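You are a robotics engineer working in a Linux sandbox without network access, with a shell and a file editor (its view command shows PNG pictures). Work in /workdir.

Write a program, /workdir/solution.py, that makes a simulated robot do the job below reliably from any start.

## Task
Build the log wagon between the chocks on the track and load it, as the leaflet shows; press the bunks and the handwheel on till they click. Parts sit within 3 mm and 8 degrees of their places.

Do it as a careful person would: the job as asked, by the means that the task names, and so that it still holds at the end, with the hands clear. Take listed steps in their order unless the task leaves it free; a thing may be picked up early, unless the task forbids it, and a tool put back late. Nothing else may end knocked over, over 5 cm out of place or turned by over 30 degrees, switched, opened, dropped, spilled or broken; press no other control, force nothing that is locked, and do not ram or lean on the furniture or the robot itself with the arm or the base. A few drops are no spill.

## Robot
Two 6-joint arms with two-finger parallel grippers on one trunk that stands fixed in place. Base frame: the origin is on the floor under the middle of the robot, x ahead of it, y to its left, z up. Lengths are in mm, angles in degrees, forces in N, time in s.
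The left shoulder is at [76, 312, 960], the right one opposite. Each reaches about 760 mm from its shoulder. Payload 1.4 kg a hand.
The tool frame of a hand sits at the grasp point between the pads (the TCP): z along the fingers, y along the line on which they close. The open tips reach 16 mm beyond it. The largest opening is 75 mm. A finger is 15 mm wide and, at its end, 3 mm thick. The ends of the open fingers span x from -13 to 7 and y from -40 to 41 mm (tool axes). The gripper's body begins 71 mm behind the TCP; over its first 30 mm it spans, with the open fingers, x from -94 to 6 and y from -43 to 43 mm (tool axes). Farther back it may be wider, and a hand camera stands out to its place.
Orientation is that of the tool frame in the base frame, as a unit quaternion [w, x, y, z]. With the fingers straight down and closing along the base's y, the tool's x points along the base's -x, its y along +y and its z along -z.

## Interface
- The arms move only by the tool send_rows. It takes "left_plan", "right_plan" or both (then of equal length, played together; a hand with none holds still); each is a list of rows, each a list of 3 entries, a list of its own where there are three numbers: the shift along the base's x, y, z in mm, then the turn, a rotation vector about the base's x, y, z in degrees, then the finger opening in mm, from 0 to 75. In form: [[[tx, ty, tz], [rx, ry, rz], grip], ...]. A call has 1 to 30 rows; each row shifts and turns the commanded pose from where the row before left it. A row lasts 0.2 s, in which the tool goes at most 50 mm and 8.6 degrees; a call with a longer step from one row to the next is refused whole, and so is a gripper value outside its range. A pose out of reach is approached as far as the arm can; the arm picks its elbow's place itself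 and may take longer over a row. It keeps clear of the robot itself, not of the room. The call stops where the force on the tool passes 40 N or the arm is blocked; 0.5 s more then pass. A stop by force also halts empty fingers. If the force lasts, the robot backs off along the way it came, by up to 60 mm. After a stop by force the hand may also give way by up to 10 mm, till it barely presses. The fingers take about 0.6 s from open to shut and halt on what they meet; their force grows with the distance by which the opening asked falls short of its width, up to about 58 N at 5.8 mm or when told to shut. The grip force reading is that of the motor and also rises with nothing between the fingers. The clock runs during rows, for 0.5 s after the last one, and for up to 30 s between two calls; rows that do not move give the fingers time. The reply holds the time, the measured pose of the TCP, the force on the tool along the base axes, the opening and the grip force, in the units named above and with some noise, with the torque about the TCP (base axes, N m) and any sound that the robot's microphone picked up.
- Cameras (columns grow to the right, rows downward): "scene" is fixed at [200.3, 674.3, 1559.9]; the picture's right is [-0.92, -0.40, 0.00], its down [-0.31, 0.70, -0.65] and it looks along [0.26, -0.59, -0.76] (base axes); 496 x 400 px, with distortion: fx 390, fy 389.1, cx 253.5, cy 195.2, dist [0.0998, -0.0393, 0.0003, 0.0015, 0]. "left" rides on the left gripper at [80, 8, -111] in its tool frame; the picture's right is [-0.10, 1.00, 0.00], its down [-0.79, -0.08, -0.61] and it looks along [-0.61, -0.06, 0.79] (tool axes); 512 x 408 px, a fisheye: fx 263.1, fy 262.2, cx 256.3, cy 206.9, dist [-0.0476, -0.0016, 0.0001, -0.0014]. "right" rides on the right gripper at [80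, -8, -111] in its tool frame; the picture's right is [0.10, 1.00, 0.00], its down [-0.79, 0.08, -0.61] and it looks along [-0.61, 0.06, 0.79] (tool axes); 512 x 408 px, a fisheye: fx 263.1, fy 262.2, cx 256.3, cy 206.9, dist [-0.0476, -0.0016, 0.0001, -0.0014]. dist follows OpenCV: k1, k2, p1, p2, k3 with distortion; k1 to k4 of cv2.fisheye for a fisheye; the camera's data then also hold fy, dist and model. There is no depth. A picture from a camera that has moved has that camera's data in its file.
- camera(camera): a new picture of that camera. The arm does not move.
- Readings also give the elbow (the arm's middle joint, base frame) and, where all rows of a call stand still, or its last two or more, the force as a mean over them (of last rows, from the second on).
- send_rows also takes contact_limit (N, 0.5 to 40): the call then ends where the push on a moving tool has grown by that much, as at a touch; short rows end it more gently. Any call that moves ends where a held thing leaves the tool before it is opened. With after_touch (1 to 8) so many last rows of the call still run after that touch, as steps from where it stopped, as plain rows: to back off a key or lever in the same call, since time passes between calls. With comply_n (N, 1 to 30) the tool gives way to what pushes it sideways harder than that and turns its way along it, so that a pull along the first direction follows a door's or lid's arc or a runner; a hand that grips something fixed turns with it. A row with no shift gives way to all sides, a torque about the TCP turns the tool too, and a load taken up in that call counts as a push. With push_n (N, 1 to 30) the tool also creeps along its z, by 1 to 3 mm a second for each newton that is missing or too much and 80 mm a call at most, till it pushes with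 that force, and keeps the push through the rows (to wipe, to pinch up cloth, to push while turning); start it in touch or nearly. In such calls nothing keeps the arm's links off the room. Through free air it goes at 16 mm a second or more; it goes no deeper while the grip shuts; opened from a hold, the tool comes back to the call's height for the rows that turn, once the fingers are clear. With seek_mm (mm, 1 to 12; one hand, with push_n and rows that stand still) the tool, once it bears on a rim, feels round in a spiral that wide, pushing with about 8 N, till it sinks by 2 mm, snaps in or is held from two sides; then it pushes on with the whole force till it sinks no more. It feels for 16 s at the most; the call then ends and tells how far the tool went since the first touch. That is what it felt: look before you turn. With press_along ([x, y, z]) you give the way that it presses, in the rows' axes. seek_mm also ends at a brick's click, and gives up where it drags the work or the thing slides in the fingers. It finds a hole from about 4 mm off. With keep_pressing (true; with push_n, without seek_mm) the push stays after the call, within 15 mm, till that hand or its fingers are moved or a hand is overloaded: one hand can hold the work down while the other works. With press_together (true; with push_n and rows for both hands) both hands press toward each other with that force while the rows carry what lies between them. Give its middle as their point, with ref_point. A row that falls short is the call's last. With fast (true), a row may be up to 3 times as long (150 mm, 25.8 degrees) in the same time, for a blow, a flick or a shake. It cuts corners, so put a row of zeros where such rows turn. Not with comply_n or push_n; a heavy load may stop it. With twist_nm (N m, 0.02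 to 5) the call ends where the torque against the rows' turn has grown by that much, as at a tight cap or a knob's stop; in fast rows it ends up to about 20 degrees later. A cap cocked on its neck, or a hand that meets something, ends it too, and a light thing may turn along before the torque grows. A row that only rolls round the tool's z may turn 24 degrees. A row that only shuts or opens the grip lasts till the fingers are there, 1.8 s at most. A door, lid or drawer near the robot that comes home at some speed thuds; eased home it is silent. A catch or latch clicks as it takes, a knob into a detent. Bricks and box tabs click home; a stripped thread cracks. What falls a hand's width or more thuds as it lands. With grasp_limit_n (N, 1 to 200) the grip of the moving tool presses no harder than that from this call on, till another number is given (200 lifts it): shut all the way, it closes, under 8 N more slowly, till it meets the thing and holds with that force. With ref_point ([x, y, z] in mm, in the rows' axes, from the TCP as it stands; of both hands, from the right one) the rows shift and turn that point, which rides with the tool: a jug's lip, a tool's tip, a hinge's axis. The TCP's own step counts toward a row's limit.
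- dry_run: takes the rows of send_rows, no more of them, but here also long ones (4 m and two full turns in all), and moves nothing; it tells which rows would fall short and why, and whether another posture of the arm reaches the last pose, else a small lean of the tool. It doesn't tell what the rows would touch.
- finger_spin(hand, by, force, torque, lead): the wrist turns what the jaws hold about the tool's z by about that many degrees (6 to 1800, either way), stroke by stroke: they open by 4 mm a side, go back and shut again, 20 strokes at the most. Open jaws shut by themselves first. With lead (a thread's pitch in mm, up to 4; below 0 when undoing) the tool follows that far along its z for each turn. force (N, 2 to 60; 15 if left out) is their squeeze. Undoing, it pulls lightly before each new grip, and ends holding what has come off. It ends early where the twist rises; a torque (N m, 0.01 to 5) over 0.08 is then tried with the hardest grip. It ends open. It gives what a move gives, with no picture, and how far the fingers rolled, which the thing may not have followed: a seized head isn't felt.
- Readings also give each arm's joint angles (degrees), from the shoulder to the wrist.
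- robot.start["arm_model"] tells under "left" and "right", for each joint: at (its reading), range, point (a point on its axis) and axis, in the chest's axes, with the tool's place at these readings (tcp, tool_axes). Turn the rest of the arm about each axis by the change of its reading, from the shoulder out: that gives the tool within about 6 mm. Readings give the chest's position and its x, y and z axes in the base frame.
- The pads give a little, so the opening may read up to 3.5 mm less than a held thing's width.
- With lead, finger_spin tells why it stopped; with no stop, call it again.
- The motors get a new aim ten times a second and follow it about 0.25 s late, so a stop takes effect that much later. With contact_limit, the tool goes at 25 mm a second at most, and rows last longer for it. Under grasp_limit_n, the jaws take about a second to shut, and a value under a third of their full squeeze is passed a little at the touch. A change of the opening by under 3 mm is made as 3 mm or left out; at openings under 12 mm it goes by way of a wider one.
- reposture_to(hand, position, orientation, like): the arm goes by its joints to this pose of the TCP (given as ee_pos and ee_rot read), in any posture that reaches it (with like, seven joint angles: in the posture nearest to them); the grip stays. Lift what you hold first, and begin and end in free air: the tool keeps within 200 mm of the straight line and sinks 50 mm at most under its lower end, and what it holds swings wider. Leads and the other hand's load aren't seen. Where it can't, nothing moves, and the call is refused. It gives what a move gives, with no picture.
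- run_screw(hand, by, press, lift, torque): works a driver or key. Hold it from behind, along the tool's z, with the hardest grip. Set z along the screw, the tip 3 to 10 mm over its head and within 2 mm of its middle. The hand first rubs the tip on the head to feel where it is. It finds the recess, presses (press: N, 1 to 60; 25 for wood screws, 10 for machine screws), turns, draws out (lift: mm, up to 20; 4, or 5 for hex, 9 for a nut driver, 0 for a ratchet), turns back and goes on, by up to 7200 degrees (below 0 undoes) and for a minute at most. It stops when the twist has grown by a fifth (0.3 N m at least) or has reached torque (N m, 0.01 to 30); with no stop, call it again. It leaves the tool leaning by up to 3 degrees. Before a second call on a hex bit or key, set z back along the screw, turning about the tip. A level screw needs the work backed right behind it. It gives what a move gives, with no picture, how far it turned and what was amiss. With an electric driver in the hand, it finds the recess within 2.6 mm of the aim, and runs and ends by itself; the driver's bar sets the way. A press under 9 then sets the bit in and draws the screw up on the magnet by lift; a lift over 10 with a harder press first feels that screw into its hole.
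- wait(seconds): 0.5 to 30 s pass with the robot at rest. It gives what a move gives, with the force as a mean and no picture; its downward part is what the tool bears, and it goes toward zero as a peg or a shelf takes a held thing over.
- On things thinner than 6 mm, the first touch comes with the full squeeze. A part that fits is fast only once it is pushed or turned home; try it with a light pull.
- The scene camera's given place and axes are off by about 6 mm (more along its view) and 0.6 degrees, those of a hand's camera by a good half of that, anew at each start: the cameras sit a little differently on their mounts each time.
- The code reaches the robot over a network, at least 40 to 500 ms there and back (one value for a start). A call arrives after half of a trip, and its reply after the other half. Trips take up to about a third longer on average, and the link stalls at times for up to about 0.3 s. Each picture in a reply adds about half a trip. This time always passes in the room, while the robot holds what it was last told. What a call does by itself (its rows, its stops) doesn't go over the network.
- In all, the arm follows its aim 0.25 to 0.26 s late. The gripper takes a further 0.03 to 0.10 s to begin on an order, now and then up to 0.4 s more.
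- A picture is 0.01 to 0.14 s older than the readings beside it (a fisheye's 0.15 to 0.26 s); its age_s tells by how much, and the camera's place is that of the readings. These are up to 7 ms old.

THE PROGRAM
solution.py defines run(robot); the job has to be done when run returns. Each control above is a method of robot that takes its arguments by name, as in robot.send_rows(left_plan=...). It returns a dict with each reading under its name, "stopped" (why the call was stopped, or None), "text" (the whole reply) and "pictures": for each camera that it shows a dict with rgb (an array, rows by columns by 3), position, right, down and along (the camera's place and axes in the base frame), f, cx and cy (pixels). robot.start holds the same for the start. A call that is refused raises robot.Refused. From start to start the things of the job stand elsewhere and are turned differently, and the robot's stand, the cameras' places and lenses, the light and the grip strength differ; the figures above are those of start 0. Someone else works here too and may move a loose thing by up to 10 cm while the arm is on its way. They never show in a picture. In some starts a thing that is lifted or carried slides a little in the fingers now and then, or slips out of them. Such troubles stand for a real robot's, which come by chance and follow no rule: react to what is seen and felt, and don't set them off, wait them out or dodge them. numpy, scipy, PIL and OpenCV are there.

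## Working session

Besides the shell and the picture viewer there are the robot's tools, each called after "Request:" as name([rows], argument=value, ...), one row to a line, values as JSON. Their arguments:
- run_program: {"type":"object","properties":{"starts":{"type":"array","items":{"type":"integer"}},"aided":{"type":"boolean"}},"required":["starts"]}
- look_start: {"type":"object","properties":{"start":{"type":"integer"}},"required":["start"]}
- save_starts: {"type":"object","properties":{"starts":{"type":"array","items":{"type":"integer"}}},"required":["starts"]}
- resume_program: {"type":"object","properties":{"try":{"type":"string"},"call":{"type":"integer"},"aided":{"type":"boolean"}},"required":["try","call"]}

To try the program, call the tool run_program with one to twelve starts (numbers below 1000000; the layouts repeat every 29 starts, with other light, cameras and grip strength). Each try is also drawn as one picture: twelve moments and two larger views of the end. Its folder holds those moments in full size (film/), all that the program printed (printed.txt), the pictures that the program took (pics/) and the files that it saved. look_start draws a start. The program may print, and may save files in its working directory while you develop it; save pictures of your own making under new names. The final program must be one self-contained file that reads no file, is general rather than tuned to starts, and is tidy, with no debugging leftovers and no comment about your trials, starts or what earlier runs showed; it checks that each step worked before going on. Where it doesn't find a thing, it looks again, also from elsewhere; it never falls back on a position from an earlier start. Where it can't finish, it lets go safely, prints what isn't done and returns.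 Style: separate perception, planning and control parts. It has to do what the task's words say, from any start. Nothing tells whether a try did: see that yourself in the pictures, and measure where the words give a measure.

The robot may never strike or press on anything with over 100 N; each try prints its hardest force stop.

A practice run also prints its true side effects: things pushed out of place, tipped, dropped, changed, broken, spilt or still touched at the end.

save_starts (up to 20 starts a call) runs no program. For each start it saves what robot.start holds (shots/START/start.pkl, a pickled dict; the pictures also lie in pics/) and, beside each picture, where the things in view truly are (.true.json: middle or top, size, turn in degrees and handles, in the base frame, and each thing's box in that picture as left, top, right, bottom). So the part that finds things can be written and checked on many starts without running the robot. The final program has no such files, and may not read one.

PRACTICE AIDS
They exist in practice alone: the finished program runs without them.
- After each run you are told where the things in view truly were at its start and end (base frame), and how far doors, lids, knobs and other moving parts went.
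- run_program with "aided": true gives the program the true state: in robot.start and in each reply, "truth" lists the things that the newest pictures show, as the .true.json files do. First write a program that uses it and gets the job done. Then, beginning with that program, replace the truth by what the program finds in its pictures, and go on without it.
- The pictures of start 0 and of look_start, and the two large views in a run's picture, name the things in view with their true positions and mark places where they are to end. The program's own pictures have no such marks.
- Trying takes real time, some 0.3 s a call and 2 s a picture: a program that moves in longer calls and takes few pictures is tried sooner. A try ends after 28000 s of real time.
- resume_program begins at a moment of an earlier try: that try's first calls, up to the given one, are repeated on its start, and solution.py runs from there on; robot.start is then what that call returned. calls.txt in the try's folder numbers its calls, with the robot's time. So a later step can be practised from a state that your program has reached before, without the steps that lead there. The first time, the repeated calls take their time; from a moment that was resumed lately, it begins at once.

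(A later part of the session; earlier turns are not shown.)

```bash
cd /workdir; wc -l src/*; df -h . | tail -1; cat src/70_job.py
```

```text
   101 src/00_head.py
   160 src/05_solids.py
   176 src/10_camera.py
    52 src/12_fingers.py
   158 src/15_fit.py
    53 src/16_register.py
   292 src/20_parts.py
   264 src/22_find.py
   122 src/24_scene.py
   158 src/30_arm.py
   192 src/40_paths.py
   189 src/42_grasps.py
    64 src/43_pushes.py
    63 src/44_raking.py
   235 src/50_hand.py
   214 src/60_worker.py
   132 src/61_search.py
   189 src/62_place.py
   225 src/70_job.py
  3039 total
/dev/vda        252G   24G   58G  30% /
# ======================================================================================================
# Control: the job
# ======================================================================================================

FITTINGS = {BUNK: Pressing, LOG: Laying}


class Job(Searcher):
    """Fills the wagon's places one after the other, and makes good what goes wrong on the way."""

    def __init__(self, robot):
        super().__init__(robot)
        self.places, self.efforts, self.tried = [], collections.Counter(), []
        self.bound_for = self.rack = None

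    def build(self):
        self.survey()
        self.places = wagon_places(self.scene.of(TRACK)[0])
        self.fill()

    def fill(self):
        while max(self.efforts.values(), default=0) < 16:
            place = self.next_place()
            self.efforts[place] += 1
            try:
                if self.link.popped:
                    self.find_unsnapped()
                elif self.doubts():
                    self.clear_doubts()
                elif place:
                    self.work_on(place)
                elif self.review():
                    return
            except Trouble as trouble:
                print(f"{place.name if place else 'last look'}: {trouble}")
                self.break_off()

    def break_off(self):
        for hand in self.hands:
            with contextlib.suppress(Trouble):
                self.withdraw(hand)

    def finish(self):
        """Leaves the hands empty and clear of the wagon."""
        self.break_off()
        for hand in self.hands:
            with contextlib.suppress(Trouble):
                if hand.held:
                    self.put_away(hand)
                self.park(hand)

    def holder(self, thing):
        return next((hand for hand in self.hands if hand.held is thing), None)

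    def in_place(self, thing):
        return any(place.part is thing and place.filled for place in self.places)

    def loose(self, kind):
        return [thing for thing in self.scene.of(kind) if not self.in_place(thing)]

    def next_place(self):
        """The first place that lacks its part. A part that has come to lie in an empty place counts as put in."""
        for place in self.places:
            for part in self.loose(place.kind) if place.below.part and not place.filled else ():
                if place.holds(part) and not self.holder(part):
                    place.take_in(part)
        return next((place for place in self.places if not place.done), None)

    def doubts(self):
        """The things that were not where they had been, or seem to have left their places.

        While a hand is full, only those of the wagon count."""
        busy = any(hand.held for hand in self.hands)
        return [thing for thing in self.scene.things if not self.holder(thing)
                and (thing.doubted and not busy or thing.carrier and (thing.doubted or not self.in_place(thing)))]

    def clear_doubts(self):
        for thing in self.doubts():
            place = next((place for place in self.places if place.part is thing), None)
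            found = thing.pose if place and place.clicked else self.search(thing.kind, thing)
            thing.doubted, thing.lost = False, found is None
            if found is not None:
                thing.pose = thing.kind.nearest(found, thing.pose)
                if place and place.below.kind is TRACK and not place.filled:
                    self.scene.take_along(place)
            if not self.in_place(thing):
                thing.mount_on(None)

    def find_unsnapped(self):
        """After a pop, the snapped part that stands highest is the one that has come off."""
        self.link.popped, heights = False, {}
        for place in (place for place in self.places if place.clicked):
            found = self.inspect(place.part)
            if found is not None:
                place.part.pose = place.kind.nearest(found, place.part.pose)
            heights[place] = np.inf if found is None else place.miss(place.part)[0][2]
        if heights:
            place = max(heights, key=heights.get)
            place.clicked, place.presses, place.part.doubted = False, 0, heights[place] == np.inf

    def blockers(self, place):
        """What lies in a place or over it, the topmost first: all but the parts up to it and what rides on such a part."""
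        fine = [other.part for other in self.places[:self.places.index(place) + 1] if other.filled]
        things = [thing for thing in self.scene.things if thing.kind not in LANDMARKS and thing not in fine
                  and thing.carrier not in self.scene.of(place.kind)]
        return sorted(filter(place.blocked_by, things), key=lambda thing: -thing.centre[2])

    def plan_clearing(self, parts):
        """A part to set down on the mat, and how: by one of its own grips, or else pinched as it lies."""
        arms = [hand.arm for hand in self.hands]
        for rough, part in itertools.product((False, True), parts):
            transfer = Route(arms, part, as_it_lies(part) if rough else part.kind, None, self.scene, self.tried).nearer()
            if transfer:
                return part, transfer
        return None

    def plan(self, place, parts):
        """Which of the parts to move next for a place, and how."""
        arms = [hand.arm for hand in self.hands]
        routes = [Route(arms, part, part.kind, place.over(), self.scene, self.tried) for part in parts]
        if not any(route.can_put() for route in routes):
            raise Trouble("no hand has room to put it in")
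        best, limit = None, np.inf
        for route in routes:
            transfer = route.direct(limit)
            if transfer:
                best, limit = (route.part, transfer), transfer.cost
        limit -= DETOUR
        for route in routes:
            transfer = route.staged(limit)
            if transfer:
                best, limit = (route.part, transfer), transfer.cost - 2
        return best or self.plan_clearing(parts)

    def work_on(self, place):
        """Takes one step towards filling a place."""
        hand = next((hand for hand in self.hands if hand.held), None)
        bound_for, self.bound_for = self.bound_for, None
        if hand and bound_for and bound_for in (place, self.rack):
            return self.fit(hand, bound_for)
        if hand:
            part = hand.held
            self.put_away(hand)
            part.doubted = True
            return
        parts, blockers = self.loose(place.kind), self.blockers(place)
        if len(blockers) == 1 and blockers[0] in parts and not place.filled:
            parts = blockers
        elif clearing := self.plan_clearing(blockers[:1]):
            return self.carry_out(place, *clearing)
        if place.filled:
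            return Snapping(self, place).run()
        if plan := parts and self.plan(place, parts):
            return self.carry_out(place, *plan)
        if not self.rake_nearer(parts):
            self.find_another(place)

    def find_another(self, place):
        found = self.search(place.kind)
        if found is None:
            self.efforts[place] += 5
            raise Trouble(f"no {place.kind.name} was found that a hand can take")
        self.scene.things.append(Thing(place.kind, found))

    def rake_nearer(self, parts):
        """Borrows a stake to rake in a part that no hand can grasp where it lies; tells whether it could."""
        for part, hand in itertools.product(parts, self.hands):
            plan = plan_raking(hand.arm, part, [stake for stake in self.loose(STAKE) if stake is not part], self.scene)
            if plan:
                stake, hold = plan
                self.rack = next((hole for board in self.scene.of(FRAME_BOARD) for hole in rack_places(board)
                                  if hole.holds(stake)), None)
                self.park(self.other(hand))
                self.take(hand, stake, hold)
                self.bound_for = self.rack
                self.rake(hand, part)
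                return True
        return False

    def carry_out(self, place, part, transfer):
        hand = self.left if transfer.arm is self.left.arm else self.right
        self.park(self.other(hand))
        self.tried.append(transfer.take.tool)
        self.take(hand, part, transfer.take)
        self.tried[-1] = transfer.put.tool
        if transfer.stage:
            self.set_down(hand, transfer.stage)
            part.doubted |= transfer.take.grip.rough
        else:
            self.bound_for = place
            self.fit(hand, place)
        if transfer.stage or place.filled:
            self.tried.pop()

    def fit(self, hand, place):
        FITTINGS.get(place.kind, Fitting)(self, hand, place).run()

    def review(self):
        """Looks over both ends of the wagon; tells whether all is still in its place."""
        frame = self.scene.of(FRAME)[0]
        for side in SIDES:
            point = apply(frame.pose, (75 * side, 0, 65))
            for hand in self.hands:
                self.park(hand)
            eyes = [hand for hand in self.hands if self.face(hand, point, 200, 42, range(-40, 41, 20))]
            parts = [part for part in self.scene.of(COUPLER, HANDWHEEL, STAKE, LOG)
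                     if np.linalg.norm(part.centre - point) < 90 and not part.lost]
            if eyes:
                self.see(eyes, {part: LET_GO if part.kind is LOG else SEATED for part in [frame, *parts]})
        return self.next_place() is None


def run(robot):
    job = Job(robot)
    try:
        job.build()
    except Trouble as trouble:
        print(trouble)
    finally:
        job.finish()
    undone = [place.name for place in job.places if not place.done or place.part.lost]
    if job.places and not undone:
        print("The wagon is built and loaded.")
    else:
        print("Not done:", ", ".join(undone) or "the whole wagon")
```

```bash
cd /workdir; cat src/62_place.py
```

```text
# ======================================================================================================
# Control: putting a part in its place
# ======================================================================================================

class Fitting:
    """Puts the part that a hand holds in a place, while the other hand watches."""

    OFFSETS = ((0, 0), (0, 0), (0.9, 0), (-0.9, 0), (0, 0.9), (0, -0.9))

    def __init__(self, worker, hand, place):
        self.worker, self.scene, self.hand, self.place = worker, worker.scene, hand, place
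        self.part, self.helper, self.eyes = hand.held, worker.other(hand), [hand]
        self.depth, self.hold, self.turned, self.clicks = place.kind.depth, None, np.eye(4), worker.link.clicks

    def run(self):
        self.bring()
        for offset in self.OFFSETS:
            self.align(np.r_[offset, 0])
            if self.enter(np.r_[offset, 0]):
                break
            self.hand.line(self.tool_at(self.depth + 16), 4, learn=False)
        else:
            raise Trouble(f"the {self.place.name} does not go in")
        if self.worker.link.popped and not self.clicked:
            raise Trouble("a part has come unsnapped")
        self.place.take_in(self.part)
        self.place.clicked = self.place.snaps and self.clicked
        self.worker.let_go(self.hand, self.hold.opening)
        spreads = dict.fromkeys([self.part, *self.neighbours()], LET_GO) | self.bearers()
        self.worker.see(self.eyes, spreads, {self.part: [self.place.over()]} | self.rockings())

    @property
    def clicked(self):
        return self.worker.link.clicks > self.clicks

    def goal(self, height):
        return self.place.over(height) @ self.turned

    def tool_at(self, height):
        return self.goal(height) @ inverse(self.part.own)

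    def bearers(self):
        """The parts under the place, with how far each may have moved."""
        return {thing: SEATED for thing in self.scene.things
                if self.place.below.part.rides_on(thing) and thing.kind not in LANDMARKS}

    def neighbours(self):
        """The parts that the work may have pushed aside."""
        return []

    def rockings(self):
        """How the frame may stand while a part bears on it beyond its wheels."""
        below, x = self.place.below, self.place.own[0, 3]
        if abs(x) <= AXLE_X or below.kind is not FRAME:
            return {}
        axle = pose((np.sign(x) * AXLE_X, 0, SEAT_Z))
        return {below.part: [below.over() @ axle @ spun(EY, np.sign(x) * angle) @ inverse(axle) for angle in (0, 1.5, 3, 4.5, 6)]}

    def see(self):
        self.worker.see(self.eyes, {self.part: IN_HAND} | self.bearers(), self.rockings())

    def bring(self):
        """Carries the part to above its place, and brings the other camera to where it sees the work."""
        hand, part, goal = self.hand, self.part, self.place.over()
        self.hold = plan_release(hand.arm, part, hand.opening + 1.5, goal, self.scene.room + self.scene.solids(part), True)
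        if self.hold is None:
            raise Trouble(f"the {self.place.name} can't be put in with this grip")
        self.turned = inverse(goal) @ self.hold.tool @ part.own
        self.worker.go(hand, hand.arm.solve(self.tool_at(self.place.entry)))
        working = union(hand.arm.solids(hand.arm.solve(self.tool_at(height)), hand.opening + 16)
                        for height in (0, self.place.entry + 12))
        point = apply(self.place.over(self.depth / 2), part.kind.centre)
        own_sight = unit(point - apply(self.hold.tool, hand.arm.mount[:3, 3]))
        screens = hand.arm.solids(hand.arm.solve(self.hold.tool), hand.opening) + self.scene.solids(part)
        screens, marks = screens.near(point, 200), apply(self.place.over(self.depth / 2), part.kind.shape.skin[:24])

        def fault(eye):
            shown, apart = 1 - screens.hides(marks, eye).mean(), 1 - (unit(point - eye) @ own_sight) ** 2
            return -3 * np.log(max(shown * apart, 0.01))

        if self.worker.face(self.helper, point, 190, 35, range(-60, 61, 20), working.grown(ARMS_APART) + part.solids, fault):
            self.eyes.append(self.helper)
        self.see()

    def align(self, offset):
        """Brings the part to just above where it enters, by what the cameras see."""
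        hand = self.hand
        for attempt in range(4):
            if attempt or self.place.entry > self.depth + 20:
                hand.line(self.tool_at(self.depth + 17), 4)
            hand.line(self.tool_at(self.depth + 8), 2.5)
            self.see()
            for height in (4.5, 1.5):
                goal = shifted(self.goal(self.depth + height), offset)
                hand.glide(self.part.own[:3, 3], goal[:3, 3])
            if np.linalg.norm((self.part.pose - goal)[:2, 3]) < 0.8 and gap(self.part.pose, goal)[1] < 1.5:
                break

    def lower(self, height, offset):
        """Lets the part down to a height, or till it is held up; gives the height at which it shows."""
        self.hand.glide(self.part.own[:3, 3], self.goal(height)[:3, 3] + offset, 0.9, 3)
        self.see()
        return self.place.miss(self.part)[0][2]

    def enter(self, offset):
        """Lets the part down into its place, all but the last bit, which it falls; tells whether it went in."""
        if self.lower(self.depth - 3.5, offset) > self.depth - 1.8:
            return False
        return self.lower(2, np.zeros(3)) < self.depth - 2.8


class Laying(Fitting):
    """Puts in a log, which nothing but the hand brings to its place lengthwise.

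    To leave a margin, one that lands near the end of its tolerance is laid again, each time less strictly."""

    def run(self):
        self.place.end_play = self.place.end_play + 0.5 if self.place.end_play < TOLERANCE else 1.8
        super().run()
        if self.place.filled:
            self.place.end_play = TOLERANCE

    def neighbours(self):
        return [log for log in self.scene.of(LOG) if log.carrier is self.place.below.part]

    def enter(self, offset):
        if not super().enter(offset):
            return False
        for _ in range(3):
            if abs(self.place.miss(self.part)[0][0]) < 1.0:
                break
            self.hand.line(self.tool_at(8), 3)
            self.lower(2, np.zeros(3))
        return True


class Pressing(Fitting):
    """Puts in a part and presses it on before it lets go."""

    def enter(self, offset):
        self.lower(self.depth - 4, offset)
        if not self.entered and np.linalg.norm(self.place.miss(self.part)[0][:2]) < 2.5:
            self.hand.feel_in()
            self.see()
        if self.entered and not self.clicked:
            self.hand.glide(self.part.own[:3, 3], self.goal(1)[:3, 3], 0.9, 3)
        if self.entered and not self.clicked:
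            self.worker.press(self.hand)
            if not self.clicked:
                self.see()
        return self.clicked or self.place.holds(self.part)

    @property
    def entered(self):
        return self.clicked or self.place.miss(self.part)[0][2] < self.depth - 2.5


class Snapping:
    """Grasps a part that sits loosely in its place and presses it home, while the other hand keeps the wagon from tipping.

    One that shows to be right down after three full presses is home, though its click was not heard."""

    def __init__(self, worker, place):
        self.worker, self.place, self.part, self.frame = worker, place, place.part, place.below.part
        self.hand = worker.right if place.own[0, 3] > 0 else worker.left
        self.helper = worker.other(self.hand)

    def run(self):
        worker, hand, helper, clicks = self.worker, self.hand, self.helper, self.worker.link.clicks
        self.part.pose = self.place.over(1)
        plan = plan_snapping(hand.arm, helper.arm, self.place, worker.scene)
        if plan is None:
            raise Trouble(f"the hands have no room to press the {self.place.name} on")
        hold, touch = plan
        worker.park(hand)
        worker.touch(helper, touch, self.frame)
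        worker.grasp(hand, self.part, hold)
        try:
            worker.press(hand, [(helper, touch.tip)])
        finally:
            self.place.clicked = worker.link.clicks > clicks
        self.place.presses += 1
        hand.set_opening(hold.opening)
        hand.rise(HOVER)
        helper.rise(HOVER)
        worker.see([hand, helper], {self.part: SEATED if self.place.clicked else LET_GO, self.frame: SEATED})
        self.place.clicked |= self.place.presses >= 3 and self.place.miss(self.part)[0][2] < 0.7
        if not self.place.clicked:
            raise Trouble(f"the {self.place.name} did not click")
```

```bash
cd /workdir; cat src/00_head.py src/20_parts.py
```

```text
"""Builds the log wagon on the chocked track and loads it, as the leaflet shows.

Perception registers each hand picture to the grid of the cutting mat and fits models of the parts to it.
Planning chooses grasps that the arms can reach at both the pick and the place, clear of everything else.
Control drives the soft arms by their readings and checks each step. Lengths in mm, angles in degrees.
"""
import collections
import contextlib
import copy
import itertools

import cv2
import numpy as np
from scipy import linalg, ndimage
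from scipy.sparse import csgraph
from scipy.spatial.transform import Rotation

# ======================================================================================================
# Geometry
# ======================================================================================================

EX, EY, EZ = np.eye(3)
SIDES = (-1, 1)


def unit(v):
    v = np.asarray(v, float)
    return v / (np.linalg.norm(v, axis=-1, keepdims=True) + 1e-12)


def turn(rotvec_rad):
    return cv2.Rodrigues(np.asarray(rotvec_rad, float))[0]


def turns(axis, radians):
    """Rotation matrices about one unit axis, for an array of angles."""
    cross = np.cross(np.eye(3), axis)
    angle = np.asarray(radians, float)[..., None, None]
    return np.eye(3) + np.sin(angle) * cross + (1 - np.cos(angle)) * (cross @ cross)


def about(axis, degrees):
    return turn(unit(axis) * np.radians(degrees))


def rotvec(rot):
    return Rotation.from_matrix(rot).as_rotvec()


def pose(position=(0, 0, 0), rot=None):
    t = np.eye(4)
    t[:3, 3] = position
    if rot is not None:
        t[:3, :3] = rot
    return t


def flat_pose(x, y, z, yaw=0.0):
    return pose((x, y, z), about(EZ, yaw))


def spun(axis, degrees):
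    return pose(rot=about(axis, degrees))


def inverse(t):
    return pose(-t[:3, :3].T @ t[:3, 3], t[:3, :3].T)


def apply(t, points):
    return np.asarray(points, float) @ t[:3, :3].T + t[:3, 3]


def shifted(t, shift):
    return pose(t[:3, 3] + shift, t[:3, :3])


def nudged(t, step):
    """The pose shifted by step[:3] and turned about its own origin by the rotation vector step[3:] (rad)."""
    return pose(t[:3, 3] + step[:3], turn(step[3:]) @ t[:3, :3])


def difference(a, b):
    """The step that nudges pose b into pose a."""
    return np.r_[a[:3, 3] - b[:3, 3], rotvec(a[:3, :3] @ b[:3, :3].T)]


def gap(a, b):
    """Distance (mm) and angle (degrees) between two poses."""
    step = difference(a, b)
    return np.linalg.norm(step[:3]), np.degrees(np.linalg.norm(step[3:]))


def yaw_of(t):
    return np.degrees(np.arctan2(t[1, 0], t[0, 0]))


def wrapped(value, period=360.0):
    return (value + period / 2) % period - period / 2


# ======================================================================================================
# The kit: shapes of the things, and their places on the wagon
# ======================================================================================================

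BOARD_Z = 8.0
AXLE_X = 52.0
AXLE_Z = 42.0
SEAT_Z = 9.5
DECK_Z = 41.0
STAFF = (98.0, -26.0)
TOLERANCE = 3.1


def both_ways(half):
    return -half, half


def track_shape():
    parts = [box(both_ways(140), both_ways(55), (0, 10.5))]
    parts += [box(28.1 * (k - 4.5) + np.array([-6, 6]), both_ways(46), (9, 14)) for k in range(10)]
    for side in SIDES:
        rail = 24 * side + np.array([-1.4, 1.4])
        parts.append(box(both_ways(140), rail, (13, 26)))
        parts += [box(a * AXLE_X + b * np.array([14.3, 19]), rail, (25, 32)) for a in SIDES for b in SIDES]
    return Shape(union(parts), 5.0)


def frame_shape():
    parts = [box(both_ways(93), both_ways(7), (29.5, DECK_Z)), cylinder((*STAFF, 40), (*STAFF, 70.8), 2.5)]
    for s in SIDES:
        parts += [box(both_ways(93), (30 * s, 38 * s), (29.5, DECK_Z)), box((92.2 * s, 104 * s), both_ways(38), (22.6, DECK_Z)),
                  box((43 * s, 61 * s), both_ways(31), (29.5, DECK_Z)), box((48.1 * s, 55.9 * s), both_ways(11.9), (40, 49)),
                  box((100 * s, 124 * s), both_ways(10), (18.6, 22)), box((110.2 * s, 117.8 * s), both_ways(3.8), (21, 29))]
        for r in SIDES:
            parts.append(box((41 * s, 63 * s), (30 * r, 37 * r), (SEAT_Z + 3, 30)))
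            parts += [box(AXLE_X * s + k * np.array([3.5, 11]), (30 * r, 37 * r), (0, 14)) for k in SIDES]
    return Shape(union(parts), 3.5)


def wheelset_shape():
    parts = [cylinder((0, -38, 0), (0, 38, 0), 3)]
    for s in SIDES:
        parts += [cylinder((0, a * s, 0), (0, b * s, 0), r) for a, b, r in ((20.3, 21.2, 18), (21, 27.6, 16))]
    return Shape(union(parts), 3.0, rings=[((0, 27.9 * s, 0), 13.2, s * EY) for s in SIDES])


def coupler_shape():
    return Shape(union([box((-19.7, -2.8), both_ways(8.85), (0, 9.6)), box((-4, 8), both_ways(3.9), (0.2, 8.2)),
                        box((7.4, 12.4), both_ways(7.65), (0.3, 11.8)), box((12, 19.8), (2.5, 7.65), (0.3, 11.8)),
                        box((16.8, 19.8), (-2.5, 3.5), (0.3, 11.8))]), 1.8)


def handwheel_shape():
    hub = cylinder((0, 0, 0), (0, 0, 10.5), 4.8) + cylinder((0, 0, 11), (0, 0, 13), 3.6)
    return Shape(hub + cylinder((0, 0, 9.9), (0, 0, 12), 12.5), 2.0, rings=[((0, 0, 12), 10.1, EZ)])


def bunk_shape():
    holes = [((0, 35 * s, 14), 3.15, EZ) for s in SIDES]
    return Shape(box(both_ways(8.9), both_ways(43.9), (0, 14)), 3.0, rings=holes,
                 slot=box(both_ways(4.1), both_ways(12.1), (0, 8)))


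def stake_shape():
    return Shape(cylinder((0, 0, 9.2), (0, 0, 60), 3.7) + cylinder((0, 0, 0.3), (0, 0, 10), 2.85), 2.0)


def log_shape():
    sawn_ends = [((75 * s, 0, 0), radius, s * EX) for s in SIDES for radius in (14.25, 14.55)]
    return Shape(cylinder((-75, 0, 0), (75, 0, 0), 14.7), 5.0, rings=sawn_ends)


def frame_board_shape():
    return Shape(box(both_ways(90), both_ways(145), (0, BOARD_Z)) + box((39.6, 57.5), (-138, 5), (7, 20)), 6.0)


def stake_holes():
    return [pose((48.4, y, 12)) for y in (-122, -85, -48, -11)]


def log_board_shape():
    return Shape(box(both_ways(110), both_ways(145), (0, BOARD_Z)), 6.0)


def leaflet_shape():
    lean = pose((-97, 0, 0), about(EY, 27.5))
    return Shape(box((0, 150), both_ways(210), (0, 297)).at(lean), 9.0, box((0, 0.8), both_ways(210), (0, 297)).at(lean))


PAD = np.array([0.5, 0.0, 10.5])
Grip = collections.namedtuple("Grip", "pose width cost fitting rough", defaults=[False])
Rest = collections.namedtuple("Rest", "released settled")


def way_out(tool):
    """The way in which open fingers leave a part: as nearly upward as their pads allow."""
    return unit(EZ - tool[:3, 1] * tool[2, 1])


def tip_depth(lean):
    """How far the fingertips reach below the middle of the pads at a lean."""
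    return 5.5 * np.cos(np.radians(lean)) + 6 * np.sin(np.radians(lean))


def grips(width, closing, down, points, leans, both_hands=False, fitting=True, cost=0.0):
    """Ways to hold a part, with the middle of the pads at each point; the first is the best.

    A lean turns the hand about the line on which it closes, its camera going down. Only a fitting grip
    serves to put the part in its place."""
    found = []
    for sign, (rank, point), lean in itertools.product(SIDES if both_hands else (1,), enumerate(points), leans):
        y = sign * np.array(closing, float)
        rot = np.array([np.cross(y, down), y, down]).T @ about(EY, -lean)
        found.append(Grip(pose(point - rot @ PAD, rot), width, cost + 0.25 * rank + ((lean - 10) / 28) ** 2, fitting))
    return found


def turnings(axis, step, flip=None):
    spins = [spun(axis, angle) for angle in range(0, 360, step)]
    return spins if flip is None else spins + [spun(flip, 180) @ spin for spin in spins]


UPRIGHT = [(EX, 0, 0, 0)]


def topplings(axis):
    """A block stands upright, or is let go at a tilt about an axis and falls onto the nearest side."""
    return UPRIGHT + [(axis, settled + 32 * side, settled, 3) for settled in (0, 90, -90) for side in SIDES]


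class Kind:
    """A kind of part: its shape, the turns that leave it the same, how to hold it and lay it, and how deep it goes in.

    A rest is an axis, the angles about it at which the part is let go and settles, and the height that it falls.
    One with a pivot also goes in a little tilted about that line along its x, which lets the arm reach farther."""

    def __init__(self, name, shape, symmetries=(np.eye(4),), ways=(), depth=0.0, centre=(0, 0, 0), axis=None,
                 rests=UPRIGHT, pivot=None):
        self.name, self.shape, self.depth, self.centre, self.axis = name, shape, depth, np.array(centre, float), axis
        self.symmetries, self.grips = np.array(symmetries), list(ways)
        self.tilts = {} if pivot is None else {
            angle: pose(pivot * EZ) @ spun(EX, angle) @ pose(-pivot * EZ) for angle in (-9, -7, -5, -3, 3, 5, 7, 9)}
        self.radius = np.linalg.norm(shape.hull - self.centre, axis=1).max()
        self.rests = [Rest(self.lying(about(line, released), height), self.lying(about(line, settled)))
                      for line, released, settled, height in rests]

    def lying(self, rot, height=0.0):
        """The pose in which it has its middle over the origin and its lowest point at a height."""
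        return pose((*-(rot @ self.centre)[:2], height - (self.shape.hull @ rot[2]).min()), rot)

    def nearest(self, t, goal):
        """Of the poses that look like t, the one that is turned least from the goal."""
        alike = t @ self.symmetries
        best = alike[(alike[:, :3, :3] * goal[:3, :3]).sum((1, 2)).argmax()]
        if self.axis is None:
            return best
        return best @ spun(self.axis, np.degrees(rotvec(best[:3, :3].T @ goal[:3, :3]) @ self.axis))


LEANS = (*range(-40, 40, 10), *range(35, 66, 5))
TRACK = Kind("track", track_shape(), turnings(EZ, 180))
LEAFLET = Kind("leaflet", leaflet_shape(), centre=(-90, 0, 15))
FRAME_BOARD = Kind("frame board", frame_board_shape())
LOG_BOARD = Kind("log board", log_board_shape(), turnings(EZ, 180))
LANDMARKS = (TRACK, FRAME_BOARD, LOG_BOARD, LEAFLET)
WHEELSET = Kind("wheelset", wheelset_shape(), turnings(EY, 10, EZ),
                grips(6, EX, -EZ, [(0, y, 0) for y in (0, 4, -4, 8, -8)], range(0, 56, 5)), 8, axis=EY)
FRAME = Kind("frame", frame_shape(), ways=grips(14, EY, -EZ, [(x, 0, 35) for x in (0, 14, -14)], LEANS, True),
             depth=14, centre=(0, 0, 35.5), pivot=14)
COUPLER = Kind("coupler", coupler_shape(), depth=7, centre=(0, 0, 6), rests=topplings(EX), pivot=1,
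               ways=grips(17.6, EY, -EZ, [(x, 0, z) for z in (7.3, 8.5, 9.7) for x in (-9, -6)], LEANS, True)
               + [grip for lean in range(0, 51, 10) for grip in grips(12.4, EX, -EZ, [(13.6, 1, 9 + tip_depth(lean))], [lean], True, cost=3.0)]
               + grips(39.4, EX, -EZ, [(0, 2.5, z) for z in (7.5, 9.7)], LEANS, True, False, 1.0)
               + grips(39.4, EX, EY, [(0, 0, 5)], LEANS[:8], True, False, 1.0)
               + grips(39.4, EX, -EY, [(0, 3, 5)], LEANS[:8], True, False, 1.0)
               + grips(39.4, EX, EZ, [(0, 2.5, 3)], LEANS[:8], True, False, 1.0))
BUNK = Kind("bunk", bunk_shape(), turnings(EZ, 180), depth=8, centre=(0, 0, 7), rests=topplings(EY),
            ways=grips(18, EX, -EZ, [(0, y, z) for y in (0, 12, -12) for z in (8.5, 10.5)], LEANS)
            + grips(14, EZ, EX, [(x, y, 7) for x in (-5, -2) for y in (0, 22, -22)], LEANS[2:7], True, False, 1.0)
            + grips(18, EX, EZ, [(0, y, z) for z in (2.5, 5) for y in (0, 22, -22)], LEANS[2:7], False, False, 1.0))
HANDWHEEL = Kind("handwheel", handwheel_shape(), turnings(EZ, 10), depth=7, centre=(0, 0, 6.5), axis=EZ,
                 rests=UPRIGHT + [(EX, tilt, 52, height) for tilt, height in ((60, 3), (72, 3), (84, 3), (88, 14))],
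                 ways=grips(25.5, EY, -EZ, [(0, 0, 9.5), (0, 0, 11)], LEANS)
                 + grips(9.6, EY, EZ, [(0, 0, 1.5), (0, 0, 0)], LEANS[:3] + LEANS[-7:], False, False, 1.0))
STAKE = Kind("stake", stake_shape(), turnings(EZ, 10), depth=9, centre=(0, 0, 30), axis=EZ, rests=[(EX, 90, 90, 0)],
             ways=grips(7.8, EY, -EZ, [(0, 0, 46), (0, 0, 53)], LEANS)
             + grips(7.8, EY, -EZ, [(-4.6, 0, 44)], range(55, 91, 5))
             + grips(7.8, EY, -EZ, [(4.6, 0, 44)], range(-55, -29, 5), cost=3.0)
             + grips(7.8, EY, EX, [(-4.4, 0, 34)], LEANS[2:9], True, False, 1.0))
LOG = Kind("log", log_shape(), turnings(EX, 10, EZ),
           grips(30, EY, -EZ, [(x, 0, z) for x in (0, 14, -14) for z in (0.5, 2.5)], range(-30, 51, 10)), 10, axis=EX)


class Thing:
    """A thing in the room. One that sits on another goes along with it."""

    def __init__(self, kind, t, carrier=None):
        self.kind, self.carrier, self.doubted, self.lost = kind, carrier, False, False
        self.pose = t

    @property
    def pose(self):
        return self.own if self.carrier is None else self.carrier.pose @ self.own

    @pose.setter
    def pose(self, t):
        self.own = t if self.carrier is None else inverse(self.carrier.pose) @ t

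    @property
    def centre(self):
        return apply(self.pose, self.kind.centre)

    @property
    def solids(self):
        return self.kind.shape.body.at(self.pose)

    def mount_on(self, carrier):
        t = self.pose
        self.carrier = carrier
        self.pose = t

    def rides_on(self, other):
        return self is other or isinstance(self.carrier, Thing) and self.carrier.rides_on(other)


class Place:
    """Where a part belongs, on the part in the place below. Its way there is straight down, or slants at first."""

    def __init__(self, name, kind, below, own, slant=(0, 0, 0), entry=20.0):
        self.name, self.kind, self.below, self.own, self.part = name, kind, below, own, None
        self.slant, self.entry = np.array(slant, float), kind.depth + entry
        self.snaps, self.clicked, self.presses, self.end_play = kind in (BUNK, HANDWHEEL), False, 0, TOLERANCE

    def over(self, height=0.0):
        aside = self.slant * np.clip(height - self.kind.depth, 0, 22)
        return self.below.part.pose @ pose(height * EZ + aside) @ self.own

    def miss(self, part):
        """How far a part is from the place: a shift in the place's axes, and an angle."""
        t = self.kind.nearest(inverse(self.over()) @ part.pose, np.eye(4))
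        return t[:3, 3], gap(t, np.eye(4))[1]

    def holds(self, part):
        """Whether a part is in the place; one that snaps in may still have to be pressed home."""
        shift, angle = self.miss(part)
        shift[2] -= np.clip(shift[2], 0, self.snaps * (self.kind.depth - 4.5))
        return np.linalg.norm(shift) < TOLERANCE and abs(shift[0]) < self.end_play and angle < 10

    def blocked_by(self, thing):
        """Whether a thing lies in the place or in the last of the way there."""
        shape, skin = self.kind.shape, apply(thing.pose, thing.kind.shape.skin)
        return any(min(shape.body.at(t).distance(skin).min(), thing.solids.distance(apply(t, shape.skin)).min()) < -2
                   for t in map(self.over, (0, 5, 12)))

    def take_in(self, part):
        self.part = part
        part.mount_on(self.below.part)
        part.pose = self.kind.nearest(part.pose, self.over())

    @property
    def filled(self):
        return self.part is not None and (self.clicked or self.holds(self.part))

    @property
    def done(self):
        return self.clicked if self.snaps else self.filled


def place_of(landmark):
    place = Place(landmark.kind.name, landmark.kind, None, landmark.pose)
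    place.part = landmark
    return place


def rack_places(board):
    return [Place("borrowed stake", STAKE, place_of(board), hole) for hole in stake_holes()]


def wagon_places(track):
    """The places of the leaflet's steps, in their order; x runs along the track to the right, y away from the robot."""
    ground, ends = place_of(track), {"left": -1, "right": 1}
    wheelsets = [Place(f"{end} wheelset", WHEELSET, ground, pose((s * AXLE_X, 0, AXLE_Z))) for end, s in ends.items()]
    frame = Place("frame", FRAME, ground, pose((0, 0, AXLE_Z - SEAT_Z)))
    couplers = [Place(f"{end} coupler", COUPLER, frame, flat_pose(s * 125.5, 0, 22, 90 - 90 * s), (0.25 * s, 0, 0))
                for end, s in ends.items()]
    bunks = [Place(f"{end} bunk", BUNK, frame, pose((s * AXLE_X, 0, DECK_Z))) for end, s in ends.items()]
    handwheel = Place("handwheel", HANDWHEEL, frame, pose((*STAFF, 64)))
    stakes = [Place(f"{row} stake of the {bunk.name}", STAKE, bunk, pose((0, 35 * s, 4.3)))
              for row, s in (("far", 1), ("near", -1)) for bunk in bunks[::-1]]
    logs = [Place(f"{row} log", LOG, frame, pose((0, 15.4 * s, 70)), (0, -0.35 * s, 0), 48) for row, s in (("far", 1), ("near", -1))]
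    logs.append(Place("top log", LOG, frame, pose((0, 0, 95.7))))
    return [*wheelsets, frame, *couplers, *bunks, handwheel, *stakes, *logs]
```

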